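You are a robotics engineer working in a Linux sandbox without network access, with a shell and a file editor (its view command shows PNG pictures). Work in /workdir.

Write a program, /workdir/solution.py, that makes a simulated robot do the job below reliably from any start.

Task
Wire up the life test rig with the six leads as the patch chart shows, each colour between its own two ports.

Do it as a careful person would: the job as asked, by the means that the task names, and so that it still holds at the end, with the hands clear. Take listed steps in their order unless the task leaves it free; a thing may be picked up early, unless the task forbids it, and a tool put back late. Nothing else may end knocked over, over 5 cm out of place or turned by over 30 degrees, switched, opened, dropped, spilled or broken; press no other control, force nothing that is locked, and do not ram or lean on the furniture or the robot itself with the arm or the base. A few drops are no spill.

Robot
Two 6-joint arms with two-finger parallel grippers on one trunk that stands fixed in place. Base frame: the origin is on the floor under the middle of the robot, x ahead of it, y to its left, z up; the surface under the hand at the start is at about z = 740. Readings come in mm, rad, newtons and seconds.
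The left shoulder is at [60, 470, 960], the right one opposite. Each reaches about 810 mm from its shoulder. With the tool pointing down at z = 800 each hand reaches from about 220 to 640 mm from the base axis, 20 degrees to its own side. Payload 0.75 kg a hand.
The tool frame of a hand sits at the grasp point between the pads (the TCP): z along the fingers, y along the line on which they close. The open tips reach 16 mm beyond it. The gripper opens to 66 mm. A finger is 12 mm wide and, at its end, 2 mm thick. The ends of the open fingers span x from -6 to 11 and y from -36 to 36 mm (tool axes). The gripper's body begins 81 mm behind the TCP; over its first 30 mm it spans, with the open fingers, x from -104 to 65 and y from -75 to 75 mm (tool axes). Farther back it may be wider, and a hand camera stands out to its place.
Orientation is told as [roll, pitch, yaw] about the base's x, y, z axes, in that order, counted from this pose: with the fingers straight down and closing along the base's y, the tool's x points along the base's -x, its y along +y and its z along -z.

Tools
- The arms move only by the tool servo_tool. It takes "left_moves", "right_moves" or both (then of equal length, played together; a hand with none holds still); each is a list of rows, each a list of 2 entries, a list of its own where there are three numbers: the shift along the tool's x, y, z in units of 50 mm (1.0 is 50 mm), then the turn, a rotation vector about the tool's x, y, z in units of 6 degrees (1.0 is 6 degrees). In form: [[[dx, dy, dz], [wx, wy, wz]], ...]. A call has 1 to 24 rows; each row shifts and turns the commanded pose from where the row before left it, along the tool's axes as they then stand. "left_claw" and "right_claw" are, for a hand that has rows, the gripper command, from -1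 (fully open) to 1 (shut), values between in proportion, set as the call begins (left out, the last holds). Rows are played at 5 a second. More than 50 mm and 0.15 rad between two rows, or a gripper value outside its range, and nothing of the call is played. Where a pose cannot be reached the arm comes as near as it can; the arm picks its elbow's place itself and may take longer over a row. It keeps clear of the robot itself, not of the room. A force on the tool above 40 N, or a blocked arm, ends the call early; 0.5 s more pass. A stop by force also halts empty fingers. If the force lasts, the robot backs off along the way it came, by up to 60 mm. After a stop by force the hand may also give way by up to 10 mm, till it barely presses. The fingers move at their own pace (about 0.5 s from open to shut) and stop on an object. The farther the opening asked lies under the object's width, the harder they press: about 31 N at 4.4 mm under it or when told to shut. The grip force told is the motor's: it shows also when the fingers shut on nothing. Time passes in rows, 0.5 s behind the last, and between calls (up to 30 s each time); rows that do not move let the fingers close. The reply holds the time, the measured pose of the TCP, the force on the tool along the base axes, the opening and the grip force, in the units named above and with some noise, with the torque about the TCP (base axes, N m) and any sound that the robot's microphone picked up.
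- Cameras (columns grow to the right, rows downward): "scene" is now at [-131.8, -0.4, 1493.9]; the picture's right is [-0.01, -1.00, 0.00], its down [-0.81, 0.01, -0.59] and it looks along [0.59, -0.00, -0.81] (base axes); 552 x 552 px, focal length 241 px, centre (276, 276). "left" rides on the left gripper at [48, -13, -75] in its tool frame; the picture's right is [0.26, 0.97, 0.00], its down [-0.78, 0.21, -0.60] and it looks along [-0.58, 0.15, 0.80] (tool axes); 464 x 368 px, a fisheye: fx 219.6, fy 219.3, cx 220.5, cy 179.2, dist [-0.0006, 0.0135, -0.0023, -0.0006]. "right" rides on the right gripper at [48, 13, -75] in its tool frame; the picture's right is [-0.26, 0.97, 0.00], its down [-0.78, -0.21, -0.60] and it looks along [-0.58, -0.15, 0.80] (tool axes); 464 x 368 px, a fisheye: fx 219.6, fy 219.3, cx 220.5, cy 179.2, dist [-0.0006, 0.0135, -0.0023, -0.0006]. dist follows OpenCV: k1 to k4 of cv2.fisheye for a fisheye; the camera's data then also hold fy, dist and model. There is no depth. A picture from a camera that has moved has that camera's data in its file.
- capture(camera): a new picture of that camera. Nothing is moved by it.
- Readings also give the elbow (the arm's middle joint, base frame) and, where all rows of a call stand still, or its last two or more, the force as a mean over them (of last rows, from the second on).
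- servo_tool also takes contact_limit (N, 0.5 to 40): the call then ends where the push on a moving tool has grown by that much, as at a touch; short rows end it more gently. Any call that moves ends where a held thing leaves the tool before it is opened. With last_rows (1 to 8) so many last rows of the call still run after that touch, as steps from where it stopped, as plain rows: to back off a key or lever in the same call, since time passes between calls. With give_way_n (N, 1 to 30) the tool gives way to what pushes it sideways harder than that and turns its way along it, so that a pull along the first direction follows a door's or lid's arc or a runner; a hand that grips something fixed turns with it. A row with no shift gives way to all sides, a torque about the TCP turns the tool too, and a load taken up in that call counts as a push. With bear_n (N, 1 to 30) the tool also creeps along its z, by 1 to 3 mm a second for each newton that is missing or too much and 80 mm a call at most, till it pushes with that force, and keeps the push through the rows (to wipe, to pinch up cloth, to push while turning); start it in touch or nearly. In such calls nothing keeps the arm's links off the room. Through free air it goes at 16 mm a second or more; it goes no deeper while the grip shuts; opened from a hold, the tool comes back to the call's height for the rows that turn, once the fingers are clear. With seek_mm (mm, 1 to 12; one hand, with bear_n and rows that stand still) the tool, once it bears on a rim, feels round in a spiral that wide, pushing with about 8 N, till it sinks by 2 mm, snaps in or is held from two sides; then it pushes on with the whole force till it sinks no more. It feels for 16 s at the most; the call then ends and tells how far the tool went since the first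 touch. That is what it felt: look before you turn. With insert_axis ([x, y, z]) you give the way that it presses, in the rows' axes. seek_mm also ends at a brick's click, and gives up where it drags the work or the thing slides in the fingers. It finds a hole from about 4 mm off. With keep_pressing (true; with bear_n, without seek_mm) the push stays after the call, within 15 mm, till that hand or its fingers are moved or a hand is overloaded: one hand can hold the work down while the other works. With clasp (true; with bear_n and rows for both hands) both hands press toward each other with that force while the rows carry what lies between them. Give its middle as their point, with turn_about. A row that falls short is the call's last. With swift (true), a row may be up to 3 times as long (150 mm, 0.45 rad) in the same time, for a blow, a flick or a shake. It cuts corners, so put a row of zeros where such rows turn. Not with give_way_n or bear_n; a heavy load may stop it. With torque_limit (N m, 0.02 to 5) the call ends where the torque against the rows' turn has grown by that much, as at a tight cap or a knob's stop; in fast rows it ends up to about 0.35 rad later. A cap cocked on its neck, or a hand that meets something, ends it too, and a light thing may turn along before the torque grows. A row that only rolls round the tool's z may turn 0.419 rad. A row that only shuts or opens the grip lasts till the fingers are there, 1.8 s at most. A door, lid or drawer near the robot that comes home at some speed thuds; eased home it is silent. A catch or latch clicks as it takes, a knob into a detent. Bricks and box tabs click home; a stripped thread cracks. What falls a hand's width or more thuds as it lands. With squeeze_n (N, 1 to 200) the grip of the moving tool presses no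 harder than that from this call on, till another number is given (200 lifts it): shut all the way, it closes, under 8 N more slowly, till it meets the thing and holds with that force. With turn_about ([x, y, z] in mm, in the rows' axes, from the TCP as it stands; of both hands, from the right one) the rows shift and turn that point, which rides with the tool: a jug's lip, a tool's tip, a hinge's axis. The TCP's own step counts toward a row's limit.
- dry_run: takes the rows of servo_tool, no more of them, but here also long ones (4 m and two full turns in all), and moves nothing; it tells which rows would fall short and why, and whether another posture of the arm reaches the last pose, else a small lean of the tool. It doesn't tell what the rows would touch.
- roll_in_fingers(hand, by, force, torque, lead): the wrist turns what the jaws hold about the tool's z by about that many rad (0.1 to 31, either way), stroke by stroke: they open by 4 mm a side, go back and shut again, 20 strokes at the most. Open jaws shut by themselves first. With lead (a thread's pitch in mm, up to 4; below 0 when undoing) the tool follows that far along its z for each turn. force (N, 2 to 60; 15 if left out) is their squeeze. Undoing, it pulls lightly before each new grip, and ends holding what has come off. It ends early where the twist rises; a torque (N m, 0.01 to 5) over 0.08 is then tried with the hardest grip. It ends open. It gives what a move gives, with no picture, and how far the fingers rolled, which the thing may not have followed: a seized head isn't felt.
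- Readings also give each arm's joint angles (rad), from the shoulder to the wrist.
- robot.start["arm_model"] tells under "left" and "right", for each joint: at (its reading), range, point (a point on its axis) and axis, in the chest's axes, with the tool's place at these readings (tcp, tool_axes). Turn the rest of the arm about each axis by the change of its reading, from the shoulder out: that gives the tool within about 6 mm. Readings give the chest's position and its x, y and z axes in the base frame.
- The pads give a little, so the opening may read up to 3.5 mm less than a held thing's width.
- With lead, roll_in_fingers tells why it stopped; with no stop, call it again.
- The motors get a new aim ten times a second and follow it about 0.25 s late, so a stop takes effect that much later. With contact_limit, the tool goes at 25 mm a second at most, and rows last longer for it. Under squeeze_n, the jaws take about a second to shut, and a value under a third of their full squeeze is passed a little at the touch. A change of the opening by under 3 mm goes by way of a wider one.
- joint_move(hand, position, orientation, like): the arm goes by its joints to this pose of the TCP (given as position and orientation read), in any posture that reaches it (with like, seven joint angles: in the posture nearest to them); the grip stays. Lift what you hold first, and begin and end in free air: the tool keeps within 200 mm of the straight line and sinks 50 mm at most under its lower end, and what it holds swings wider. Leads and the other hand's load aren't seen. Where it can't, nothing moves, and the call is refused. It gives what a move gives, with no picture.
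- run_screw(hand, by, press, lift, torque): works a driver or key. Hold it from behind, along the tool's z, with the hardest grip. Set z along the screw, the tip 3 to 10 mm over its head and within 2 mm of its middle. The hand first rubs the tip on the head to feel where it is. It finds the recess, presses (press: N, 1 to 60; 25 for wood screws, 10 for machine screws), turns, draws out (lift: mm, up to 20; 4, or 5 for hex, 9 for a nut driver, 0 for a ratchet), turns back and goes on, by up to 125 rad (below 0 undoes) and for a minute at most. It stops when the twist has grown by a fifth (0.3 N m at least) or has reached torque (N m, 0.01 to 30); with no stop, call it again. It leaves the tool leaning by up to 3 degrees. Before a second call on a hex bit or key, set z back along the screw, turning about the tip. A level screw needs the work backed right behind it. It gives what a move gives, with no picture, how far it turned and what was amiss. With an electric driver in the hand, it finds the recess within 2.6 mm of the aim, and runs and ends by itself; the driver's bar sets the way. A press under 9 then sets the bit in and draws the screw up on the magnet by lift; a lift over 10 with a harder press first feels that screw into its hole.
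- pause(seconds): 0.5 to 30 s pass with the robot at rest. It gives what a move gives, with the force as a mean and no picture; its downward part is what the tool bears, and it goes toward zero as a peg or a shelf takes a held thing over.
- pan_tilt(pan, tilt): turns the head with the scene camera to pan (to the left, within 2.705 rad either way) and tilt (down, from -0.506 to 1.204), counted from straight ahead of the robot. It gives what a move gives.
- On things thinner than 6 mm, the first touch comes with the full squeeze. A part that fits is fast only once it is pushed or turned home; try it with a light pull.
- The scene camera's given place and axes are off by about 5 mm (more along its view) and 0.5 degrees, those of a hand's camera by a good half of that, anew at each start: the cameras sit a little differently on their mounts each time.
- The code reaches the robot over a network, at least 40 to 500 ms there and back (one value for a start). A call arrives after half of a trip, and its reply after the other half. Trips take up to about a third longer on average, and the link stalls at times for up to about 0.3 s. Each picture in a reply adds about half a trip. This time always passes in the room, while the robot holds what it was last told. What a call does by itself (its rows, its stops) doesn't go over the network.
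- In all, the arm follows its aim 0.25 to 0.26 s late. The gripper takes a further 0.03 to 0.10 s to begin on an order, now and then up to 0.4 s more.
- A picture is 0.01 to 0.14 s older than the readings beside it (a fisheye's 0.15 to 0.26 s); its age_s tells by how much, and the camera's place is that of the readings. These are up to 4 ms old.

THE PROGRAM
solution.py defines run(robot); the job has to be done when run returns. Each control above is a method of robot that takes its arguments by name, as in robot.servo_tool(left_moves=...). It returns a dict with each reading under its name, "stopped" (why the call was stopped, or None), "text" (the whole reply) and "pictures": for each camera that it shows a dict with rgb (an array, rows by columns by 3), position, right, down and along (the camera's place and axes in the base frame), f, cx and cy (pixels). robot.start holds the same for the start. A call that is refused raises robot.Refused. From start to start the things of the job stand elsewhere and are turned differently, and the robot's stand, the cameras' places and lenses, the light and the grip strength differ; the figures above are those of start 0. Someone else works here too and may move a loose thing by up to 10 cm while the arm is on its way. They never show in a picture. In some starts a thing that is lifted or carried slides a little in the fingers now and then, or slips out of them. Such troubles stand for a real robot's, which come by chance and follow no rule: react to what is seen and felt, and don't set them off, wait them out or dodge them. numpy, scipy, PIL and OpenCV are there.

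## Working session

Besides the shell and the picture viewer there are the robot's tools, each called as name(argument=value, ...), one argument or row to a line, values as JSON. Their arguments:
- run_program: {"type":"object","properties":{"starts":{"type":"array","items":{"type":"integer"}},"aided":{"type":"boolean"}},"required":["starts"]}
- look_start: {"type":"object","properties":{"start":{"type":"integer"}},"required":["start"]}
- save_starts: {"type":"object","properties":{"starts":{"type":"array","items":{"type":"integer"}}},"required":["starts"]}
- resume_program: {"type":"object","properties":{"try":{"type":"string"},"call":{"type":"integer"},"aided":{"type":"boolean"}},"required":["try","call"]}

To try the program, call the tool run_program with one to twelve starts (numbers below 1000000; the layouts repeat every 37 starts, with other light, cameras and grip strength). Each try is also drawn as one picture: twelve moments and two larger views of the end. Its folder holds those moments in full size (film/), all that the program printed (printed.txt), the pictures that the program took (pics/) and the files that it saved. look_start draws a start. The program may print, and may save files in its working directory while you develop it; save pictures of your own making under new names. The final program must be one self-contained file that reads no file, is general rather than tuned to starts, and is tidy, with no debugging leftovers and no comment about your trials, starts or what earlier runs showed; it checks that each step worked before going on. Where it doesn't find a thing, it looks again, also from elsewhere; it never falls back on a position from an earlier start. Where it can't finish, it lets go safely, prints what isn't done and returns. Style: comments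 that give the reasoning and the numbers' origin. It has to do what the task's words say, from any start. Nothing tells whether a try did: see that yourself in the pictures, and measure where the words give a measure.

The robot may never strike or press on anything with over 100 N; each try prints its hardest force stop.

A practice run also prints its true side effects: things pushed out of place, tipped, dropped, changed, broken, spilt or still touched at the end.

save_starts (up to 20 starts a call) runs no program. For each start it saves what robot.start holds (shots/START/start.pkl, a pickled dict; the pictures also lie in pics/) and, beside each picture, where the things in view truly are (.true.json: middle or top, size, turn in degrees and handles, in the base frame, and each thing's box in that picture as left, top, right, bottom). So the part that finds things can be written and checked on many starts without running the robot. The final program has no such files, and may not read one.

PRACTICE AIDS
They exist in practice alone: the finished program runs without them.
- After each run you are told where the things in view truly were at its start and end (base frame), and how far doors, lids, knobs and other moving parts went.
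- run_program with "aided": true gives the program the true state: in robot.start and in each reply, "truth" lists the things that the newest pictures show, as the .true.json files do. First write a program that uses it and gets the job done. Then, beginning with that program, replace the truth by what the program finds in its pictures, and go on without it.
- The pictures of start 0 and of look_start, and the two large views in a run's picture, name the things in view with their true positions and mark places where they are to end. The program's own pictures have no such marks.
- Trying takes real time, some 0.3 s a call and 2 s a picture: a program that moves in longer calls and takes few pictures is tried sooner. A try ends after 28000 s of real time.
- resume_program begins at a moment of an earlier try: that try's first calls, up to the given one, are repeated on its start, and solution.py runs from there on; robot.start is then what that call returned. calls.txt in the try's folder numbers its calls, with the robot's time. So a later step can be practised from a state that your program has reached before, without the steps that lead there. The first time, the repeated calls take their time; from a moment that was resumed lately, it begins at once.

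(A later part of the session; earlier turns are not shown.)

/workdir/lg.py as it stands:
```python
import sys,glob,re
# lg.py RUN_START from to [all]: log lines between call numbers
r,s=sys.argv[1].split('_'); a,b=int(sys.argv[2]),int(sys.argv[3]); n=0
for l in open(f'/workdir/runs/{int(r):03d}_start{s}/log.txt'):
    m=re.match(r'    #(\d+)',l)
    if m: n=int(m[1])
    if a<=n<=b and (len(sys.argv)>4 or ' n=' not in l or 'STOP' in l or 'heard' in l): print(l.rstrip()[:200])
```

```bash
cd /workdir && cat src/b_arm.py src/i_cell.py
```

```text
# ---------------------------------------------------------------------------
# The arms: turn, shoulder, elbow, then a roll-pitch-roll wrist. Link lengths
# and ranges are those of robot.start["arm_model"].
# ---------------------------------------------------------------------------
UPPER_ARM, FOREARM, HAND = 305.9, 300.0, 199.7
CRANK = np.arctan2(60, 300)  # the elbow sits 60 mm off the upper arm's line
# The elbow is straight at 0.2 rad; near there its friction reads as a force that stops the arm.
LOWEST = np.array([-3.0, -1.75, 0.55, -2.9, 0.27, -3.02])
HIGHEST = np.array([3.0, 1.17, 3.05, 2.9, 2.16, 3.02])
# What a plan keeps clear of those limits, so that a closer look may still shift a pose by 15 mm.
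SPARE = np.array([0.1, 0.06, 0.18, 0.1, 0.07, 0.12])
# How far a joint's aim runs ahead of it when it turns backward and forward (friction and sag).
LEAD = np.array([[-3, -45, -10, -6, -6, -6], [3, -3, 2, 6, 6, 6]]) / 1000
STIFFNESS = np.array([130, 190, 400, 100, 130, 50.0])  # N m per rad, from how far pushed joints give
# Spread of what the readings get wrong: six joint zeros, the shoulder's place, and the camera's
# place and turn on its mount.
ARM_SPREAD = np.r_[0.01, 0.02, 0.03, 0.08, 0.05, 0.05, [3.0] * 3, [3.0] * 3, [0.007] * 3]


def chain(q):
    """The TCP (from the shoulder), the tool's axes, and each joint's place and axis."""
    turn = rot_z(q[0])
    elbow = turn @ rot_y(q[1] + CRANK)[:, 2] * UPPER_ARM
    fore = turn @ rot_y(q[1] + q[2])
    wrist = elbow + fore[:, 2] * FOREARM
    rolled = fore @ rot_z(q[3])
    axes = rolled @ rot_y(q[4]) @ rot_z(q[5])
    places = np.array([np.zeros(3), np.zeros(3), elbow, wrist, wrist, wrist])
    spins = np.array([UP, turn[:, 1], turn[:, 1], fore[:, 2], rolled[:, 1], axes[:, 2]])
    return wrist + axes[:, 2] * HAND, axes, places, spins


def posture(tcp, axes):
    """Joint angles for one or many tool poses (from the shoulder), wrist bent forward; NaN if out of reach."""
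    wrist = tcp - axes[..., 2] * HAND
    r = norm(wrist, axis=-1)
    r = np.where((r > 60) & (r < UPPER_ARM + FOREARM - 1), r, np.nan)
    lift = np.arccos((UPPER_ARM ** 2 + r * r - FOREARM ** 2) / (2 * UPPER_ARM * r))
    bend = np.arccos((r * r - UPPER_ARM ** 2 - FOREARM ** 2) / (2 * UPPER_ARM * FOREARM))
    turn, shoulder, elbow = bearing(wrist), np.arccos(wrist[..., 2] / r) - lift - CRANK, bend + CRANK
    pitch = (shoulder + elbow)[..., None]
    side, fore = heading(turn + np.pi / 2), np.sin(pitch) * heading(turn) + np.cos(pitch) * UP
    m = np.stack([np.cross(side, fore), side, fore], -2) @ axes
    return np.stack([turn, shoulder, elbow, bearing(m[..., 2]), np.arccos(np.clip(m[..., 2, 2], -1, 1)),
                     np.arctan2(m[..., 2, 1], -m[..., 2, 0])], -1)


class Trouble(Exception):
    """A step did not work out; the job goes on from a fresh look."""


class Link:
    """The robot, with its newest readings. Plugs snap as they go in and pop as they come out; `seated` counts them by ear."""

    def __init__(self, robot):
        self.robot, self.readings, self.seated = robot, robot.start, 0

    def call(self, name, **arguments):
        try:
            reply = getattr(self.robot, name)(**arguments)
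        except self.robot.Refused as refusal:
            raise Trouble(f"the robot refused {name}: {refusal}") from None
        if "left_position" in reply:
            self.readings = reply
        self.seated += sum(line.count("snap") - line.count("pop") for line in reply.get("text", "").splitlines() if line.startswith("heard"))
        return reply

    def capture(self, camera):
        return self.call("capture", camera=camera)["pictures"][camera]


class Arm:
    """One arm. Joint angles are as read; poses are true ones, corrected by `error`."""

    def __init__(self, link, side):
        self.link, self.side = link, side
        self.sign = 1 if side == "right" else -1
        self.shoulder = np.add(link.readings["chest position"], link.readings["arm_model"][side]["point"][1])
        self.error = np.zeros(len(ARM_SPREAD))
        self.lead = LEAD.copy()
        self.rising = 0.043  # how far the shoulder's aim lies above that of a descent, for it to rise
        self.update()
        self.aim = self.q.copy()
        self.adrift = False  # whether the robot's commanded pose may differ from `aim`

    def reading(self, name):
        return self.link.readings[f"{self.side}_{name}"]

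    def update(self):
        """Take the joint angles from the readings, sharpened by the steadier reading of the pose."""
        j = self.reading("joint angles")
        q = np.array([self.sign * j[0], j[1], j[3], self.sign * j[4], j[5], self.sign * j[6]])
        roll, pitch, yaw = self.reading("orientation")
        tcp, axes, places, spins = chain(q)
        jac = np.c_[np.cross(spins, tcp - places), HAND * spins].T
        miss = np.r_[self.reading("position") - self.shoulder - tcp, HAND * vector_of(tool_axes(yaw, pitch, roll) @ axes.T)]
        self.q = q + np.linalg.solve(jac.T @ jac + 50 ** 2 * np.eye(6), jac.T @ miss)

    def pose(self, q=None, error=None):
        error = self.error if error is None else error
        tcp, axes = chain((self.q if q is None else q) + error[:6])[:2]
        return self.shoulder + error[6:9] + tcp, axes

    def point(self, local, q=None):
        tcp, axes = self.pose(q)
        return tcp + np.asarray(local) @ axes.T

    def view(self, picture, q=None, error=None):
        """A picture of this hand's camera, from where the camera truly was."""
        q, error = self.q if q is None else q, self.error if error is None else error
        told, (told_tcp, told_axes), (tcp, axes) = View(picture), chain(q)[:2], self.pose(q, error)
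        mount = (told.position - self.shoulder - told_tcp) @ told_axes + error[9:12]
        return View(picture, tcp + axes @ mount, axes @ rot_of(error[12:]) @ told_axes.T @ told.axes)

    def look(self):
        # A picture can be 0.26 s older than the readings, so the arm must have come to rest.
        self.play([self.aim])
        return self.view(self.link.capture(self.side))

    def joints_for(self, tcp, axes, spare=SPARE):
        """Joint angles for one or many tool poses, and whether the arm reaches them."""
        q = posture(tcp - self.shoulder - self.error[6:9], axes) - self.error[:6]
        return q, np.all((q > LOWEST + spare) & (q < HIGHEST - spare), -1)

    def bring(self, q, local, place, along=None, toward=None, ease=(1, 1, 1, 0, 0, 0)):
        """Change q little, so that a point of the tool gets to a place, and its line `along` points
        `toward`. `ease` tells how freely each joint may take part. Near the stretched wrist, where
        the plugs go in, this stays tame while a full pose would spin the forearm."""
        q, ease = np.array(q, float), np.array(ease, float)
        for _ in range(12):
            tcp, axes, places, spins = chain(q + self.error[:6])
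            point = tcp + axes @ local
            jac, miss = np.cross(spins, point - places).T, place - self.shoulder - self.error[6:9] - point
            if along is not None:
                jac = np.r_[jac, 100 * np.cross(spins, axes @ along).T]
                miss = np.r_[miss, 100 * (toward - axes @ along)]
            jac = jac * ease
            step = ease * np.linalg.solve(jac.T @ jac + 9 * np.eye(6), jac.T @ miss)
            q += step * min(1, 0.3 / (np.abs(step).max() + 1e-9))
            if np.abs(step).max() < 1e-4:
                break
        return q

    def passing(self, q, place):
        """Joint angles like q with the TCP at a place, the wrist straightened as far as that needs; or None."""
        for bend in np.linspace(q[4], 0.4, 5):
            there = self.bring(np.r_[q[:4], bend, q[5]], np.zeros(3), place)
            if np.all((there > LOWEST) & (there < HIGHEST)) and norm(self.pose(there)[0] - place) < 5:
                return there
        return None

    def way(self, start, goal, step=30.0):
        """Joint angles from start to goal: the wrist turns evenly while the TCP goes straight."""
        a, b = self.pose(start)[0], self.pose(goal)[0]
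        count = int(max(norm(b - a) / step, norm(goal - start) / 0.14)) + 1
        while True:
            way = [self.bring(start + (goal - start) * t, np.zeros(3), a + (b - a) * t) for t in np.arange(1, count) / count]
            way = [q if q[2] > LOWEST[2] - 0.1 else start + (goal - start) * (i + 1) / count for i, q in enumerate(way)]
            if self.strain([start] + way + [goal]) < 1:
                return way + [goal]
            count += 1 + count // 5

    @staticmethod
    def rows(way):
        poses = [chain(q)[:2] for q in way]
        return [[list((p1 - p0) @ r0 / 50), list(vector_of(r0.T @ r1) / rad(6))]
                for (p0, r0), (p1, r1) in zip(poses, poses[1:])]

    def strain(self, way):
        """The longest row of a way, as a share of what is safe: 1 unit (50 mm) and 1.43 units (0.15 rad) are allowed."""
        return np.max(norm(self.rows(way), axis=2) / [0.95, 1.35])

    def play(self, way, opening=None, **options):
        """Aim at these joint angles in turn. Gives why the arm was stopped, or None."""
        allowed = 3 if options.get("swift") else 1
        way = [q for a, b in zip([self.aim, *way], way) for q in np.linspace(a, b, 2 + int((self.strain([a, b]) / allowed) ** 1.3))[1:]]
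        if opening is not None:
            options[self.side + "_claw"] = 1 - opening / 33
        for first in range(0, len(way), 24):
            part = list(way[first:first + 24])
            reply = self.link.call("servo_tool", **{self.side + "_moves": self.rows([self.aim] + part)}, **options)
            self.update()
            self.aim = np.array(self.q if reply["stopped"] else part[-1])
            self.adrift |= bool(reply["stopped"]) or "out of reach" in reply["text"]
            if reply["stopped"]:
                return reply["stopped"]
        return None

    def jump(self, q):
        """Go by the robot's own joint_move. Rows count from the commanded pose, which the robot
        does not tell; after this move it is known."""
        tcp, axes = chain(q)[:2]
        yaw, pitch, roll = Rotation.from_matrix(axes @ tool_axes(0)).as_euler("ZYX")
        stopped = self.link.call("joint_move", hand=self.side, position=list(self.shoulder + tcp), orientation=[roll, pitch, yaw],
                                 like=[self.sign * q[0], q[1], 0.0, q[2], self.sign * q[3], q[4], self.sign * q[5]])["stopped"]
        self.update()
        self.aim, self.adrift = np.array(self.q if stopped else q), False

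    def move(self, *goals, step=30.0, **options):
        """Go through these joint angles; at the last, each joint is aimed beyond its goal by what
        friction holds back. Gives why the arm was stopped, or None."""
        change = goals[-1] - ([self.q] + list(goals))[-2]
        side, joints = (change > 0).astype(int), np.arange(6)
        moving = (np.abs(change) > 0.0006) | (len(goals) > 1)
        aims = [self.aim] + [q + self.lead.mean(0) for q in goals[:-1]] + [np.where(moving, goals[-1] + self.lead[side, joints], self.aim)]
        stopped = self.play([q for a, b in zip(aims, aims[1:]) for q in self.way(a, b, step)], **options)
        if not stopped:
            moving &= np.abs(change) > 0.01 * (len(goals) > 1)
            seen = np.clip(self.aim - self.q, LEAD[side, joints] - 0.015, LEAD[side, joints] + 0.015)
            self.lead[side[moving], joints[moving]] = seen[moving]
        return stopped

    def pushing(self, q, local, force):
        """The aim at which the arm, standing at q, puts this force (N) on a point of the tool."""
        tcp, axes, places, spins = chain(q)
        return q + np.cross(spins, tcp + axes @ local - places) @ force / 1000 / STIFFNESS

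    def rest(self):
        """Aim where the arm stands, so that it stops pressing on what it touches."""
        self.lead = LEAD.copy()
        reach = norm(chain(self.q)[0][:2])
        return self.q + [0, -0.02 * reach / 650, -0.004, 0, 0, 0]
# ---------------------------------------------------------------------------
# Moving about, and getting to know the bench.
# ---------------------------------------------------------------------------
CRUISE = TABLE + 195  # the fingers pass over the arches of the leads that are in
HEAD_POSES = [(0.0, 0.94), (0.1, 1.04), (-0.1, 0.84), (-0.2, 1.0), (0.2, 0.88)]  # pan and tilt; the first shows the whole bench


class Cell:
    """The robot at its bench. One arm works at a time while the other is parked."""

    def __init__(self, link, boxes):
        self.link, self.bench = link, Bench(boxes)
        self.arms = [Arm(link, "left"), Arm(link, "right")]
        self.parked = set()
        self.head_shift = np.zeros(6)  # what the head camera's given pose is off by
        self.front = None  # x of the bench's front edge
        self.held = None  # the grasp in which a plug is held
        self.jolted = False  # whether something has happened that may have shifted a box

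    def park_pose(self, arm):
        # Above and beside the leads: out of the other arm's way and out of the head camera's view.
        return arm.joints_for(np.array([290.0, -500.0 * arm.sign, 1020.0]), tool_axes(0))[0]

    def park(self, arm):
        if arm not in self.parked:
            self.travel(arm, self.park_pose(arm))
            self.parked.add(arm)

    def raised(self, arm, q):
        tcp, axes = arm.pose(q)
        if tcp[2] > CRUISE - 10:
            return q
        above = np.r_[tcp[:2], CRUISE]
        straight, reached = arm.joints_for(above, axes, spare=0)
        return straight if reached and norm(straight - q) < 0.9 else arm.bring(q, np.zeros(3), above)

    def routes(self, arm, goal, via):
        """Ways to a goal, the best first: straight if it is near, else up, across and down; by nearer
        and higher places if the chart or the stand is in the way."""
        (a, a_axes), (b, b_axes) = arm.pose(), arm.pose(goal)
        up, down = self.raised(arm, arm.q), self.raised(arm, goal)
        detours = [[np.r_[min(a[0], b[0]) - back, (a[1] + b[1]) / 2, max(CRUISE + 30, (a[2] + b[2]) / 2)]] for back in (0, 90)]
        if not via and norm((a - b)[:2]) < 90 and norm(goal - arm.q) < 1.2 and min(a[2], b[2]) < TABLE + 80:
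            yield [goal]
        for places in [via] * bool(via) + [[]] + detours:
            between = [arm.passing(q, place) for q, place in zip(np.linspace(up, down, len(places) + 2)[1:], places)]
            route = [arm.q, up, *[q for q in between if q is not None], down, goal]
            yield [q for before, q in zip(route, route[1:]) if q is not before] or [goal]

    def room(self, arm, route, opening):
        """The least clearance of the hand on a route from where it stands."""
        way = [arm.q] + [q for a, b in zip([arm.q, *route], route) for q in arm.way(a, b, 45)]
        return self.bench.clearance(arm, *map(np.array, zip(*map(arm.pose, way))), opening).min()

    def travel(self, arm, goal, opening=None, via=()):
        for other in self.arms:
            if other is not arm:
                self.park(other)
        self.parked.discard(arm)
        width = int(max(arm.reading("opening"), opening or 0) / 4 + 1) * 4
        for dodge in ([-70, 0, 5], [-30, -70 * arm.sign, 5], [-30, 70 * arm.sign, 5], None):
            if arm.adrift:
                note("adrift")
                arm.move(self.raised(arm, arm.q))
                arm.jump(arm.q)
            start, best = arm.q, (-np.inf, None)
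            enough = min(25, *[self.bench.clearance(arm, *arm.pose(q), width) - 3 for q in (start, goal)])
            for route in self.routes(arm, goal, list(via)):
                best = max(best, (self.room(arm, route, width), route), key=lambda option: option[0])
                if best[0] >= enough:
                    break
            if best[0] < min(enough, 0):
                raise Trouble("no free way for the hand")
            stopped = arm.move(*best[1], step=32 if self.held else 44, opening=opening)
            if self.held and arm.reading("opening") < 8:
                raise Trouble("the plug slipped out of the fingers")
            if not stopped:
                # Friction and sag keep a joint within 0.05 rad of its aim.
                arm.adrift |= np.abs(arm.aim - arm.q - LEAD.mean(0)).max() > 0.06
                return
            note("travel stopped", stopped)
            # Most likely a cable has caught. Pulling on would drag a box, so go back, and slip out on the level.
            self.jolted = True
            passed = np.argmin([norm(arm.pose(q)[0] - arm.pose()[0]) for q in best[1]])
            arm.move(*best[1][:passed][::-1], start)
            if self.held or dodge is None:
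                break
            tcp, axes = arm.pose()
            aside = arm.passing(arm.q, tcp + rot_z(bearing(tcp - arm.shoulder)) @ dodge)
            if aside is not None and self.room(arm, [aside], width) > min(enough, 2):
                arm.move(aside, step=15)
        raise Trouble(stopped)

    def vantage(self, arm, target, distance, pitches, turns):
        """Joint angles from which the hand camera sees a place past its own fingers; None if there are none."""
        camera, sight = np.array([48, 13 * arm.sign, -75]), unit(np.array([-0.2, 0, 1]))
        for pitch, turn in itertools.product(pitches, turns):
            axes = tool_axes(bearing(target - arm.shoulder) - arm.sign * rad(turn), rad(pitch))
            tcp = target - axes @ (camera + distance * sight)
            q, reached = arm.joints_for(tcp, axes)
            if reached and self.bench.clearance(arm, tcp, axes, 68) > 25:
                return q
        return None

    def head_picture(self):
        return View(self.link.capture("scene")).moved(self.head_shift)

    def head_view(self):
        for arm in self.arms:
            self.park(arm)
        return self.head_picture()

    def overview(self):
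        """A picture of the bench by the head camera. The boxes are measured anew if one has moved."""
        view = self.head_view()
        for box in self.bench.boxes:
            score, pose = spot_box(view, box, box.pose, (25, 25, 0.09))
            # A panel under its leads correlates by 0.4 to 0.6, and another box's panel nearly as well.
            if score < 0.5:
                better, place = spot_box(view, box, box.pose, (150, 150, 0.51))
                note("wide", box.name, score, better, place - box.pose)
                if better > max(score + 0.1, 0.45) and all(other.distance(place) > 30 for other in self.bench.boxes if other is not box):
                    score, pose = better, place
            # From here it is placed to 3 mm and 0.04 rad.
            if score > 0.4 and (norm(pose[:2] - box.pose[:2]) > 7 or abs(pose[2] - box.pose[2]) > 0.07):
                note("MOVED", box.name, score, pose - box.pose)
                box.pose, self.jolted = pose, True
        if self.jolted or self.link.seated < sum(socket.filled for socket in self.bench.sockets):
            self.bench.rebuild()
            self.survey()
            view = self.head_view()
        return view

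    def survey(self):
        """Place the boxes and both arms to a millimetre, from eight close looks."""
        bench, self.jolted = self.bench, False
        survey, (front, *rear) = Survey(bench.boxes, self.arms), sorted(bench.boxes, key=lambda box: box.pose[0])
        # The hand keeps above the arches of the leads.
        distance = 240 if any(socket.filled for socket in bench.sockets) else 200
        for arm in self.arms:
            near, far = sorted(rear, key=lambda box: arm.sign * box.pose[1])
            middles = [box.to_base(np.zeros(3)) for box in (front, near, far)]
            for target, pitches, turns in ((middles[0], (10, 0, -10, -20, -30), (45, 30)), (middles[1], (-10, -20, -30), (-10, 0)),
                                           ((middles[1] + middles[2]) / 2, (-45, -55), (25, 35, 15)), (middles[0], (-45, -55), (-25, -35, 0, 25))):
                q = self.vantage(arm, target, distance, pitches, turns)
                if q is not None:
                    self.travel(arm, q, opening=66)
                    tag("survey")
                    located = locate(arm.look(), bench.boxes, 8, 0.08)
                    note("survey", located and len(located[1]))
                    if located:
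                        survey.add(arm, *located)
                        survey.fit(5)
                        bench.audit(located[1])
        if len({sight[0] for sight in survey.sights}) < len(self.arms):
            raise Trouble("the hands do not see the boxes")
        survey.fit()
        shift = np.mean([box.pose for box in bench.boxes] - survey.first, axis=0)[:2]
        self.head_shift[:2] += shift
        bench.chart[:2] += shift
        bench.rebuild()
        note("boxes", [box.pose for box in bench.boxes], "shift", self.head_shift[:2], [arm.error for arm in self.arms])

    def turn_head(self, pan, tilt):
        self.link.call("pan_tilt", pan=pan, tilt=tilt)
        self.link.call("pause", seconds=0.5)
        return self.head_view()

    def prepare(self):
        """Find the boxes and read the chart. Its letters are 4 pixels high, so the evidence of several
        poses of the head is added up till the reading is clear."""
        bench, missing, evidence = self.bench, list(self.bench.boxes), (0, 0)
        for arm in self.arms:
            arm.jump(self.park_pose(arm))
            self.parked.add(arm)
        for pan, tilt in HEAD_POSES:
            view = self.turn_head(pan, tilt)
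            # A bare panel correlates by 0.73 or more and the chart by 0.45, but another box's panel by up to 0.7.
            for score, pose, box in sorted([(*spot_box(view, box), box) for box in missing], key=lambda match: -match[0]):
                box.pose = pose
                note(box.name, score, box.pose)
                if score > 0.6 and all(other.distance(pose) > 30 for other in bench.boxes if other not in missing):
                    missing.remove(box)
            front, *rear = sorted(bench.boxes, key=lambda box: box.pose[0])
            score, chart = spot_chart(view, np.mean([box.pose for box in rear], axis=0))
            if score > 0.35 and not missing:
                bench.chart = chart if bench.chart is None else bench.chart
                evidence = [a + b for a, b in zip(evidence, chart_evidence(view, chart, bench.boxes))]
                (bar_rows, bar_lead), (port_rows, port_lead) = map(best_match, evidence)
                note("chart", score, chart, bar_lead, port_lead, port_rows)
                if min(bar_lead, port_lead) > 0.25:
                    break
        if bench.chart is None:
            raise Trouble("the boxes and the chart are not to be seen")
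        colours = dict(zip(bar_rows, BARS))
        for socket, row in zip(bench.sockets, port_rows):
            socket.colour = colours[row]
        self.front = max(front_edge(self.turn_head(*HEAD_POSES[0]), front.pose[0] - 75), STAND + 5)
        note("front", self.front)
        bench.rebuild()
        self.survey()
```

```bash
cd /workdir && cat dev.py | head -80; cat src/h_held.py; ls runs/044_start29 | head -30; python lg.py 44_29 100 230 | grep -n -i "grip\|TROUBLE\|plan\|insert" | head -40
```

```text
import sys,time,pickle,glob,os,traceback
for f in sorted(glob.glob('/workdir/src/*.py')):
    exec(compile(open(f).read(),f,'exec'))
np.set_printoptions(precision=2,suppress=True,linewidth=250)
PN={'sample':['EARTH','FEED','A','B','C'],'battery':['EARTH','POS','NEG'],'counter':['COM','1','2','3']}
def mk(): return [Box(*f) for f in BOXES]
def fmt(a):
    if isinstance(a,np.ndarray): return '('+' '.join(('%.0f' if abs(x)>=50 else '%.1f' if abs(x)>=3 else '%.2f')%x for x in a.ravel())+')'
    if isinstance(a,(list,tuple)): return '['+' '.join(map(fmt,a))+']'
    if isinstance(a,(float,np.floating)): return '%.2f'%a
    return str(a)
class Cap(BaseException): pass
L=None
def note(*a):
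    if L is None: return
    if a[0]=='plan': L.now=a[1]
    if a[0]=='==': L.keep()
    L.say(*a)
def tag(t,grip=None):
    if L is not None: L.tag,L.grip=t,grip
class DevLink(Link):
    def __init__(s,robot,cap=1e9):
        super().__init__(robot); s.n=0; s.k=0; s.tag=''; s.grip=None; s.now=''; s.f=open('log.txt','w'); s.pf=open('pics.pkl','wb'); s.cell=None; s.cap=cap
    def say(s,*a): print(*map(fmt,a),file=s.f,flush=True)
    def keep(s):
        c=s.cell
        st=dict(arms=[(a.error,a.lead,a.aim,a.shoulder) for a in c.arms],boxes=[b.pose for b in c.bench.boxes],chart=c.bench.chart,
                sockets=[(x.colour,x.filled) for x in c.bench.sockets],shift=c.head_shift,front=c.front,parked=[a in c.parked for a in c.arms])
        pickle.dump(st,open(f'state{s.n}.pkl','wb'))
    def call(s,name,**k):
        if s.readings['clock']>s.cap: raise Cap()
        r=super().call(name,**k); s.n+=1
        if 'left_position' in r:
            ex=[l[:150] for l in r['text'].split('\n') if l.startswith('heard') or 'out of reach' in l]
            if 'squeeze_n' in k: ex+=[r['left_grasp_force'],r['right_grasp_force']]
            for h in('left','right'):
                if h+'_moves' in k or k.get('hand')==h:
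                    s.say(f"    #{s.n} [{r['clock']}] {h[0]} n={len(k.get(h+'_moves',[]))}",np.array(r[h+'_position']),'F',np.array(r[h+'_ft_force']).round(),'op',r[h+'_opening'],('STOP '+r['stopped'][:110]) if r['stopped'] else '',ex or '')
        if name=='capture':
            p=dict(r['pictures'][k['camera']]); p['tag']=s.tag; p['cam']=k['camera']; p['truth']=r.get('truth'); p['state']={a:b for a,b in s.readings.items() if a not in('pictures','truth','text','arm_model')}
            c=s.cell; p['extra']=None
            if c:
                p['boxes']=[b.pose.copy() for b in c.bench.boxes]; p['chart']=c.bench.chart; p['filled']=[x.filled for x in c.bench.sockets]; p['job']=s.now
                if k['camera']=='scene': v=View(p).moved(c.head_shift)
                else:
                    a=c.arms[k['camera']=='right']; v=a.view(p); p['pose']=a.pose()
                    if s.grip: p['extra']=((s.now or 'red').split()[0],*a.pose(),s.grip.tip.copy(),s.grip.lean)
                p['view']=(v.position,v.axes)
            p['rgb']=cv2.imencode('.png',p['rgb'])[1]; pickle.dump(p,s.pf); s.pf.flush()
            if s.k%100==99: s.pf=open(f'pics{s.k//100+1}.pkl','wb')
            s.say(f'    #{s.n} pic',s.k,k['camera'],s.tag); s.k+=1; s.tag=''; s.grip=None
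        return r
def restore(cell,state):
    st=pickle.load(open(state,'rb'))
    for a,x,p in zip(cell.arms,st['arms'],st['parked']):
        a.error,a.lead,a.aim,a.shoulder=x
        if p: cell.parked.add(a)
    for b,x in zip(cell.bench.boxes,st['boxes']): b.pose=x
    for b,x in zip(cell.bench.sockets,st['sockets']):
        b.colour,b.filled=x[:2]
    cell.bench.chart,cell.head_shift,cell.front=st['chart'],st['shift'],st['front']; cell.bench.rebuild()
def go(robot,cap=1e9,state=None,todo=None):
    global L
    L=link=DevLink(robot,cap); t=time.process_time()
    if 'arm_model' not in link.readings: link.readings=dict(link.readings,arm_model=pickle.load(open('/workdir/shots/0/start.pkl','rb'))['arm_model'])
    cell=link.cell=Cell(link,mk())
    try:
        if state: restore(cell,state)
        else: cell.prepare()
        (todo or Job.work)(Job(cell))
    except Cap: link.say('CAP')
    except BaseException: link.say('CRASH',traceback.format_exc())
    n=sum(x.filled for x in cell.bench.sockets)
    link.say('END',n,'t',link.readings['clock'],'cpu',time.process_time()-t)
    print('filled',n)
def held_edges(near, on_edge):
    """Stretches of a held plug's outline, as seen from the side `near` of the fingers' middle plane.

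    Points count along the plug from its tip, across it, and toward the camera; the body's edges are
    rounded by about 1 mm. Gives the points and a weight for each stretch. The tip's weigh most, and
    an edge that goes on beyond the tip counts against the fit.
    """
    edges = [((0, -0.7, 0), (0, 0.7, 0), 1.9)]
    for side in (-1, 1):
        for s, across, weight in ((-14.5, (2, 5), 1.5), (-43.7, (4, 5.3), 0.5)):
            edges.append((*[(s, side * t, 8.3 - t if on_edge else 6) for t in across], weight))
        rim = (8.1 * side, 0) if on_edge else (6.1 * side, -5 * side * near)
        edges += [((a, *rim), (b, *rim), 0.5) for a, b in ((-16, -22), (-24, -32), (-35, -42))]
        edges += [((a, 1.7 * side, 0), (b, 1.7 * side, 0), weight) for a, b, weight in ((-2, -5.5, 1), (-5.5, -9, 1), (1.5, 4, -0.6))]
        edges += [((-1.6, 1.6 * side, 0), (-0.2, 0.7 * side, 0), 1.3), ((-46, 3.3 * side, 0), (-53, 2.6 * side, 0), 0.3)]
    return np.array([np.linspace(a, b, 5) for a, b, _ in edges]), np.array([edge[2] for edge in edges])


class Grip:
    """A plug in the fingers: its pin's tip in the tool's axes, and its angle to the tool's z."""

    def __init__(self, tip, lean, on_edge=False):
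        self.tip, self.lean, self.on_edge = np.array(tip, float), lean, on_edge
        self.view, self.slopes = None, []

    @property
    def upright(self):
        """The line of the tool that is to point straight down: the plug's, as far as the camera clears the panel."""
        return self.frame(min(self.lean, LEAN + 0.03))[0]

    @staticmethod
    def frame(lean):
        return np.array([rot_y(lean)[:, 2], [0, 1, 0], rot_y(lean)[:, 0]])

    def take(self, view, tcp, axes):
        """Keep a picture. The camera rides on the hand, so all pictures show the plug at one place,
        each before another background."""
        self.view = View(view.picture, (view.position - tcp) @ axes, axes.T @ view.axes)
        light = cv2.GaussianBlur(20 * np.sqrt(view.rgb.astype(np.float32) + 4), (0, 0), 0.7)
        self.slopes = [[cv2.Sobel(light, cv2.CV_32F, 1 - k, k) / 8 for k in (0, 1)], *self.slopes[:2]]

    def measure(self, slack, pivot, hinge):
        """Fit the outline to the pictures. The plug may lie off by `slack` along and across itself, and be
        pivoted by up to `pivot` about the point `hinge` mm behind its tip."""
        ways = self.frame(self.lean)[:2]
        points, weights = held_edges(np.sign((self.view.position - self.tip)[1]), self.on_edge)
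        step, pivots = 0.3 if slack[0] > 3 else 0.2, np.arange(-pivot, pivot + 0.01, 0.03)
        # A kinked cable can hold a lying plug's tail up, but hardly its pin.
        pivots = pivots[(self.lean + pivots > LEAN - 0.46) & (self.lean + pivots < LEAN + 0.16)]
        shifts = level_grid((0, 0), step * np.round(np.add(slack, step) / step), 0, step)[..., :2]
        tips = [self.tip + hinge * (self.frame(self.lean + turn) - self.frame(self.lean))[0] for turn in pivots]
        scores = np.zeros((len(pivots), *shifts.shape[:2]))
        ages = 0.6 ** np.arange(len(self.slopes))
        for score, tip, turn in zip(scores, tips, pivots):
            outline = tip + points @ self.frame(self.lean + turn)
            lines = unit(self.view.pixels(outline[:, -1]) - self.view.pixels(outline[:, 0]))
            pixels = self.view.pixels(outline.reshape(-1, 3) + shifts.reshape(-1, 1, 2) @ ways).astype(np.float32)
            for slopes, share in zip(self.slopes, ages / ages.sum()):
                # Slopes are averaged with their signs, so that print behind the plug cancels out.
                right, down = (cv2.remap(slope, pixels, None, cv2.INTER_LINEAR).reshape(-1, *points.shape).mean(2) for slope in slopes)
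                contrast = np.sqrt(norm(right * lines[:, 1:] - down * lines[:, :1], axis=2) + 1) @ weights / weights.sum()
                score += share * contrast.reshape(score.shape)
        likely = scores * (1 - 0.04 * np.sum((shifts / slack) ** 2, -1) - 0.04 * (pivots[:, None, None] / (pivot + 0.01)) ** 2)
        inner = likely[:, 1:-1, 1:-1]
        k, y, x = np.add(np.unravel_index(inner.argmax(), inner.shape), (0, 1, 1))
        self.tip = tips[k] + (shifts[0, 0] - step * peak_of(scores[k], y, x)[::-1]) @ ways
        self.lean += pivots[k]
        return float(scores[k, y, x])
calls.txt
film
film.png
log.txt
pics
pics.pkl
pics1.pkl
printed.txt
solution.py
state124.pkl
state151.pkl
state177.pkl
state208.pkl
state236.pkl
state275.pkl
state295.pkl
state318.pkl
state357.pkl
state37.pkl
state401.pkl
state435.pkl
state463.pkl
state489.pkl
state526.pkl
state562.pkl
state589.pkl
state615.pkl
state65.pkl
state652.pkl
state690.pkl
3:plan black lead in battery NEG left (428 359) 1.53 0.65 0.00 None
8:    #112 pic 25 left grip
9:grip (28.1 -0.00 29.9) (24.0 0.85 29.5) -0.15 4.43 12.10
10:TROUBLE the plug sits askew in the fingers
24:plan black lead in battery NEG left (489 340) 1.37 0.65 0.00 None
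29:    #138 pic 31 left grip
30:grip (25.8 -0.00 28.6) (20.3 0.47 30.1) -0.34 4.06 12.00
31:TROUBLE the plug sits askew in the fingers
45:plan black lead in battery NEG left (468 322) 0.91 0.65 0.00 None
50:    #165 pic 37 left grip
51:grip (25.4 -0.00 28.4) (21.7 0.67 29.2) -0.22 3.90 11.70
52:TROUBLE the plug sits askew in the fingers
71:plan black lead in battery NEG left (328 -26.8) -2.11 0.17 0 [(287 67) -2.36 left]
87:plan black lead in battery NEG left (288 68) -2.48 0.65 0.00 None
92:    #222 pic 50 left grip
93:grip (26.5 0.00 28.8) (23.3 -1.01 29.1) -0.15 5.24 11.70
94:TROUBLE the plug sits askew in the fingers
```

```bash
cd /workdir && sed -n 228,288p src/k_job.py; cat build.py
```

```text
        for points in [bend + t * (places[:, None] - bend) for t in (0.3, 0.6)] + [bend + t * (ends - bend) for t in np.arange(0, 1, 0.2)]:
            # A cable may lie nearer to the bench's edge than a plug.
            cost += self.on_floor(under, points + np.clip(floor[-1, 0, 0] - points[..., :1], 0, 25) * [1, 0, 0])
        return cost.min(1), ends[np.arange(len(ends)), cost.argmin(1)]

    def plan(self, plugs, ground, taker):
        """Choose a plug and a grasp. Gives them with the plug as it is to be laid first, or with None to go straight on."""
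        options = []
        for plug in plugs:
            beside = plug.place + corners((-12, -4, 4), (-13, -9, 0, 9, 13), (0,)) @ rot_z(plug.angle).T
            cost = 3 * (1 - self.credit(plug)) + 5 * ground.clutter(beside, 2, plug.colour).mean() + 0.8 * self.shunning(plug.place)
            if Grasp(taker).possible(self.bench, [plug.place], [plug.angle], SPARE / 2, 4)[0]:
                options.append((cost + self.failures(plug, Grasp(taker)), plug, None))
            # If it cannot be laid for the taker, the other arm may lay it better for itself first.
            options += [(cost + (1.5 if arm is taker else 6), plug, arm) for arm in self.arms]
        least, best = np.inf, None
        for _, plug, arm in sorted(options, key=lambda option: option[0]):
            # Beyond a cost of 1000 the cable would not come to lie on free ground.
            if least < 1000 or best and self.tried and arm not in (None, taker):
                break
            cost, grasp, laid = self.staging(plug, self.givers(plug), arm) if arm else (0, Grasp(taker), None)
            if cost < least:
                least, best = cost, (plug, grasp, laid)
        return best

    # ---- taking, carrying and laying ----

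    def touch_down(self, grasp, plug, opening=None):
        """Lower the fingertips on to the bench, so that their height is certain, and stop pressing.
        Gives how far above the bench they stand."""
        arm = grasp.arm
        stopped = arm.move(grasp.joints(plug, 20), step=15, opening=opening) or arm.move(grasp.joints(plug, 6), step=9)
        if not stopped and (arm.pose()[0] - grasp.pose(plug.place, plug.angle)[0])[2] < 10.5:
            # The farther the arm reaches, the softer it is and the deeper it has to aim.
            arm.move(grasp.joints(plug, -2 - norm((plug.place - arm.shoulder)[:2]) / 120), step=5)
        arm.play([arm.rest()])
        miss = arm.pose()[0] - grasp.pose(plug.place, plug.angle)[0]
        note("touch", miss @ rot_z(plug.angle))
        return miss[2]

    @staticmethod
    def neighbours(ground, plug):
        """How far from a plug's left and right side the next plug begins, and whether anything at all lies within the jaws."""
        across, gaps, crowded = np.arange(8, 28.0), [], False
        for side in (1, -1):
            beside = plug.place + corners((-14, -8, -2, 4), side * across, (0,)) @ rot_z(plug.angle).T
            taken = ground.clutter(beside, 0.8).reshape(4, -1)
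            # What is 7 mm wide is no cable.
            wide = np.lib.stride_tricks.sliding_window_view(np.sort(taken, axis=0)[-2] > 0.5, 7).all(1)
            gaps.append(across[wide.argmax()] - THICK / 2 if wide.any() else np.inf)
            crowded |= taken[:, 2:7].max() > 0.5
        return np.array(gaps), crowded

    def reach_down(self, grasp, plug, earlier):
        """Set the fingertips down on either side of a plug, each in the middle of the room that it has there;
        where a finger hides that room, the gaps seen `earlier` count. Gives the plug as last seen, the
        fingertips' height, and whether something else lies between them."""
        arm, doubted = grasp.arm, self.shunning(plug.place) > 1
        # The fingers come down to about 1.7 mm sideways, and a narrow gap may take several tries.
        dithers = [0, 1.5, -1.5, 0.5]
        for _ in range(6):
# build.py dev|final [out]: one self-contained file from src/
import sys,glob,re,ast
mode=sys.argv[1]; out=sys.argv[2] if len(sys.argv)>2 else 'solution.py'
HEAD='''"""Wire the life test rig with its six leads, as the patch chart shows.

The head camera finds the three boxes and reads the chart. Close looks by the hand cameras at the print on the
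panels then place the boxes and tell what the arms' readings get wrong. Each plug is taken from the bench, laid
down and taken again where it lies badly for its port, set upright over the port, and pushed till it snaps in
and is seen to sit on the panel. A step that fails raises Trouble; the plug is then laid down, and the work goes
on from a fresh look.
"""
'''
s=HEAD+'\n\n'.join(open(f).read().rstrip('\n')+'\n' for f in sorted(glob.glob('src/*.py')))
if mode=='dev':
    d=open('dev.py').read(); d=d[d.index('np.set_printoptions'):]
    d=re.sub(r".*shots/0/start.pkl.*\n","",d)
    s+='\n\nimport time,pickle,traceback\n'+d+'\ndef run(robot): go(robot, cap=2600)\n'
else:
    s=s.replace('note("TROUBLE", trouble)','print(f"{colour} lead: {trouble}")').replace('note("TROUBLE laying", trouble)','print(f"{colour} lead: {trouble}")')
    s='\n'.join(l for l in s.split('\n') if not re.match(r'\s*(note|tag)\(',l) and not l.endswith('# DEV'))
    s=s.replace('self.measure(','self.grip.measure(')
    s=re.sub(r'\n\n\n+(    )',r'\n\n\1',s)
    assert not re.search(r'\b(note|tag)\(|\.off\(',s)
    tree=ast.parse(s)
    # unused locals, arguments, imports, functions, attributes and constants
    for f in ast.walk(tree):
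        if isinstance(f,ast.FunctionDef):
            st={n.id for n in ast.walk(f) if isinstance(n,ast.Name) and isinstance(n.ctx,ast.Store)}|{a.arg for a in f.args.args}
            ld={n.id for n in ast.walk(f) if isinstance(n,ast.Name) and isinstance(n.ctx,ast.Load)}
            if st-ld-{'_','self'}: print('unused in',f.name,st-ld-{'_','self'})
    used={n.id for n in ast.walk(tree) if isinstance(n,ast.Name) and isinstance(n.ctx,ast.Load)}|{n.attr for n in ast.walk(tree) if isinstance(n,ast.Attribute) and isinstance(n.ctx,ast.Load)}
    made={n.name for n in ast.walk(tree) if isinstance(n,(ast.FunctionDef,ast.ClassDef))}|{n.attr for n in ast.walk(tree) if isinstance(n,ast.Attribute) and isinstance(n.ctx,ast.Store)}|{n.id for n in ast.walk(tree) if isinstance(n,ast.Name) and isinstance(n.ctx,ast.Store)}|{a.asname or a.name for n in ast.walk(tree) if isinstance(n,(ast.Import,ast.ImportFrom)) for a in n.names}
    print('never used:',made-used-{'_','run','__init__','__str__'})
    import builtins
    names={n.id for n in ast.walk(tree) if isinstance(n,ast.Name)}-made-set(dir(builtins))-{a.arg for a in ast.walk(tree) if isinstance(a,ast.arg)}
    print('undefined:',names,'longest line',max(map(len,s.split('\n'))))
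compile(s,out,'exec'); open(out,'w').write(s); print(out,s.count('\n'),'lines')
```

```bash
cd /workdir && cat fake.py; sed -n 1,30p t_30.py; cat t_smoke.py; python lg.py 44_29 222 800 | grep -n  "^grip\|TROUBLE\|^plan\|^insert\|PECK\|FEEL\|sight goal" | tail -32
```

```text
# kinematic stand-in for smoke tests of the planning code (no pictures of its own)
import pickle
from dev import *
import dev
class Fake:
    class Refused(Exception): pass
    def __init__(s,start=1):
        s.start=pickle.load(open(f'/workdir/shots/{start}/start.pkl','rb')); s.r=dict(s.start); s.r['text']=''; s.r['stopped']=None
        s.sh={h:np.add(s.r['chest position'],s.r['arm_model'][h]['point'][1]) for h in('left','right')}; s.pose={}; s.rowsn=0; s.swifts=0
    def put(s,h,p,R):
        sign=1 if h=='right' else -1
        q=posture(p-s.sh[h],R); s.pose[h]=(p,R)
        if np.isnan(q).any(): print('fake: unreachable'); return
        yaw,pitch,roll=Rotation.from_matrix(R@tool_axes(0)).as_euler('ZYX')
        s.r=dict(s.r); s.r[h+'_position']=list(p); s.r[h+'_orientation']=[roll,pitch,yaw]; s.r[h+'_joint angles']=[sign*q[0],q[1],0,q[2],sign*q[3],q[4],sign*q[5]]
    def joint_move(s,hand,position,orientation,like=None):
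        s.put(hand,np.array(position),tool_axes(orientation[2],orientation[1],orientation[0])); return s.r
    def servo_tool(s,**k):
        for h in('left','right'):
            if h+'_moves' in k:
                p,R=s.pose[h]
                assert 1<=len(k[h+'_moves'])<=24
                for a,b in k[h+'_moves']:
                    f=3 if k.get('swift') else 1; assert norm(a)<=f and norm(b)*rad(6)<=0.15*f,(a,b)
                    s.swifts+=f==3
                    p=p+R@np.array(a)*50; R=R@rot_of(np.array(b)*rad(6)); s.rowsn+=1
                s.put(h,p,R)
                if h+'_claw' in k: s.r[h+'_opening']=max(33*(1-k[h+'_claw']),12)
        s.r['clock']=s.rowsn/5
        return s.r
def cell_from(state,start=1):
    link=Link(Fake(start)); cell=Cell(link,mk())
    for a in cell.arms: a.jump(cell.park_pose(a))
    restore(cell,state)
    for a in cell.arms: a.jump(cell.park_pose(a)); cell.parked.add(a)
    return cell
from sh import *
from fake import *
import dev,json
class LL:
    now='';
    def keep(s): pass
    def say(s,*a): print(*map(fmt,a))
dev.L=LL()
F=pickle.load(open('first.pkl','rb'))
key=(30,30) if len(sys.argv)<2 else (int(sys.argv[1])%37,int(sys.argv[1]))
link=Link(Fake(key[0])); link.capture=lambda c:dec(F[key]); link.robot.pan_tilt=link.robot.pause=lambda **k:link.robot.r
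c=Cell(link,mk()); c.survey=lambda:None; c.prepare(); j=Job(c); j.ground=j.whole(c.head_picture())
T=json.load(open(glob.glob(f'shots/{key[0]}/pics/*scene.true.json')[0]))['things']
for col in j.order():
    print('==',col,[(str(s),a.side) for s,a in j.course(col)])
    P=j.ground.plugs(col); print(fmt([(p.place[:2],p.angle,p.score) for p in P[:4]]),'traces',fmt(j.ground.traces(col)[:3,:2]))
    tr=[Plug(col,[*t['centre'][:2],746.5],wrap(rad(t['yaw']-90)),1.0) for t in T if t['name']==col+' plug'] or P[:2]
    for p in tr:
        g=j.givers(p); taker=j.course(col)[0][1]
        st=j.staging(p,g,taker)
        print('  ',fmt([p.place,p.angle]),'direct',Grasp(taker).possible(c.bench,[p.place],[p.angle],SPARE/2,4),'givers',fmt([(x.arm.side,x.turn,x.tilt,x.skew,v) for x,v in g.items()]),'stage',st[2] and fmt([st[2].place,st[2].angle]),
          'vant',[[c.vantage(a,p.place,215,(pt,),(0,40,-40)) is not None for pt in (10,-5,-20,-35)] for a in c.arms])
from fake import *
from sh import pics,dec,sheet
import time,sys,dev
class LL:
    def say(s,*a):
        if V or a[0]=='hang' and H: print('   ',*map(fmt,a))
    def keep(s): pass
V='v' in sys.argv; H='h' in sys.argv
dev.L=LL(); ims=[]
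COL=dict(red=(255,0,0),green=(0,255,0),blue=(60,120,255),yellow=(255,255,0),white=(255,255,255),black=(0,0,0))
for s in map(int,sys.argv[1].split(',')):
    cell=cell_from(sorted(glob.glob(f'runs/028_start{s}/state*.pkl'),key=lambda f:int(f.split('state')[-1][:-4]))[0],s-37); job=Job(cell)
    P=[p for p in pics(f'28_{s}') if p['cam']=='scene']; v=View(dec(P[1])).moved(cell.head_shift)
    cell.link.capture=lambda c:v.picture
    if 's' in sys.argv: job.burdened=lambda *a,n=itertools.count(): next(n)%2==0
    job.ground=Ground(v,(450,30),(260,600),cell.bench.solids); done=[]
    g=level_grid((450,30),(270,620),TABLE+5,1.8); im=np.ascontiguousarray(cv2.remap(v.rgb,v.pixels(g).astype(np.float32),None,cv2.INTER_CUBIC))
    px=lambda p:(int((650-p[1])/1.8),int((720-p[0])/1.8))
    def arrow(p,a,c,t=2): cv2.arrowedLine(im,px(p-20*heading(a)),px(p+25*heading(a)),COL[c],t)
    for col in job.order():
        t=time.process_time(); c0=cell.link.readings['clock']; out=f'{s} {col}'
        pl=job.ground.plugs(col)[:2]; job.tried=[]
        try:
          for step in range(5):
            if not job.sockets(col,False): break
            (socket,taker),*later=job.course(col)
            plan=job.plan(pl,job.ground,taker)
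            if not plan: out+=' NONE'; break
            plug,grasp,laid=plan
            cell.travel(grasp.arm,grasp.joints(plug,HOVER),opening=JAWS); job.touch_down(grasp,plug); grasp.arm.play([grasp.arm.aim],opening=0); cell.held=grasp
            grip=grasp.grip(plug,*grasp.arm.pose())
            if laid:
                c=''
                if not job.sockets(col,True):
                    c,e=job.trails(col,grasp.arm,plug.place,laid.place[None],np.array([laid.angle])); c='%.0f'%c[0]
                    cv2.polylines(im,[np.array([px(e[0]),px(laid.shifted(-STRAIGHT,0).place),px(laid.place)])],False,COL[col],1); cv2.circle(im,px(e[0]),4,COL[col],1)
                job.lay(laid); pl=[laid]; out+=f' | {grasp.arm.side[0]} t{grasp.turn:.0f} {grasp.tilt:.1f} lay {fmt(laid.place[:2])} {laid.angle:.1f} {c}'; arrow(laid.place,laid.angle,col,1); continue
            ins=Insertion(cell,taker,socket,grip); ins.sight=lambda:None; ins.measure=lambda *a:None; ins.standing=lambda:0
            if later:
                place,landing=job.landing_for_port(col,taker,plug.place,socket,later[0][1]); via=job.paying_out(col,plug.place,landing,socket.place,ins.posture)
                pl=[Plug(col,place,bearing(landing-socket.place),1)]; arrow(place,pl[0].angle,col); out+=f' land d{norm((place-socket.place)[:2]):.0f}'
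            else: via=job.overhead(job.sockets(col,True)[0],socket.place,55)
            miss=sum(taker.passing(taker.q,p) is None for p in via)
            ins.approach(via); ins.release(); out+=f' | {taker.side[0]} {socket.box.name[0]}{socket.name} b{len(ins.beside())}'+(f' miss{miss}' if miss else '')
        except Trouble as e: out+=f' TROUBLE {e}'; job.let_go(col)
        job.ground.evidence[col]*=0
        print(out,'cpu %.1f sim %.0f'%(time.process_time()-t,cell.link.readings['clock']-c0),flush=True)
    ims.append(im)
sheet(ims,2)
print('swift rows',cell.link.robot.swifts)
356:sight goal (0.19 0.40 0.65) tip (24.2 0.66 29.8) -0.09 5.32 off (1.76 11.4 -0.04)
364:PECK 13.89 True 13.89 seen (-0.21 0.36 -2.52) (0.00 0.00 0.00) 0
366:sight goal (-0.09 0.43 0.85) tip (24.7 0.65 30.2) -0.09 4.82 off (-0.00 0.06 -14.5)
371:plan blue lead in sample B right (355 -359) -2.26 0.65 0.00 None
377:grip (28.7 -0.00 30.1) (26.1 0.82 30.8) -0.14 4.29 11.90
378:insert (1.12 0.69 1.56 -1.02 1.00 1.99)
380:sight goal (0.69 -0.68 -0.19) tip (29.0 0.60 29.4) 0.01 4.44 off (-1.47 13.1 9.9)
388:sight goal (0.81 -0.41 -0.08) tip (28.9 0.85 29.3) 0.01 5.11 off (0.86 11.1 -0.14)
389:FEEL -0.32
390:sight goal (0.81 -0.41 -0.08) tip (29.0 0.88 29.0) 0.01 5.10 off (0.58 11.1 -0.05)
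399:PECK 13.68 True 13.68 seen (-0.69 -0.08 -2.49) (0.00 0.00 0.00) 0
401:sight goal (0.57 -0.31 0.13) tip (28.8 0.83 29.5) -0.02 4.76 off (0.18 -0.07 -13.9)
408:plan red lead in battery POS left (304 127) -3.11 0.65 0.00 None
414:grip (23.9 -0.00 27.5) (21.8 -0.16 27.0) -0.08 4.85 11.90
415:insert (-0.83 0.94 1.05 0.86 0.57 -1.05)
423:sight goal (0.11 -0.50 0.78) tip (22.6 -0.37 26.8) -0.05 5.43 off (-0.59 -11.2 7.3)
428:sight goal (0.92 -0.38 1.17) tip (22.2 -0.37 26.6) -0.05 5.49 off (0.64 -11.6 0.22)
429:FEEL 0.51
430:sight goal (0.92 -0.38 1.17) tip (22.2 -0.24 27.1) -0.02 5.53 off (1.09 -11.5 -0.10)
439:PECK 13.51 True 13.51 seen (-0.08 -0.04 -2.71) (0.00 0.00 0.00) 0
441:sight goal (0.77 -0.45 0.96) tip (22.9 0.16 27.4) -0.02 4.42 off (0.07 0.30 -14.1)
447:plan red lead in sample FEED left (516 258) 2.09 -0.17 0 [(427 267) 2.08 left]
457:plan red lead in sample FEED left (431 266) 2.27 0.65 0.00 None
463:grip (26.0 0.00 28.7) (24.7 0.61 28.2) -0.04 4.54 11.70
464:insert (-1.15 0.82 1.38 1.21 0.82 -1.76)
466:sight goal (1.11 0.23 0.22) tip (24.7 -0.10 27.4) -0.01 4.98 off (0.46 -14.1 10.2)
470:sight goal (1.31 0.25 0.44) tip (24.7 -0.40 27.4) -0.01 5.22 off (-0.75 -12.1 0.37)
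471:FEEL 0.90
472:sight goal (1.31 0.25 0.44) tip (24.4 -0.32 28.2) -0.01 5.25 off (0.07 -12.0 0.09)
484:PECK 13.50 True 13.50 seen (-0.37 1.07 -0.74) (0.00 0.00 0.00) 0
486:sight goal (1.43 0.25 0.21) tip (24.8 0.02 28.8) -0.01 4.60 off (-0.29 0.10 -14.2)
494:plan green lead in battery EARTH right (461 -490) 2.79 0.17 0 [(287 -73) 2.09 left]
```

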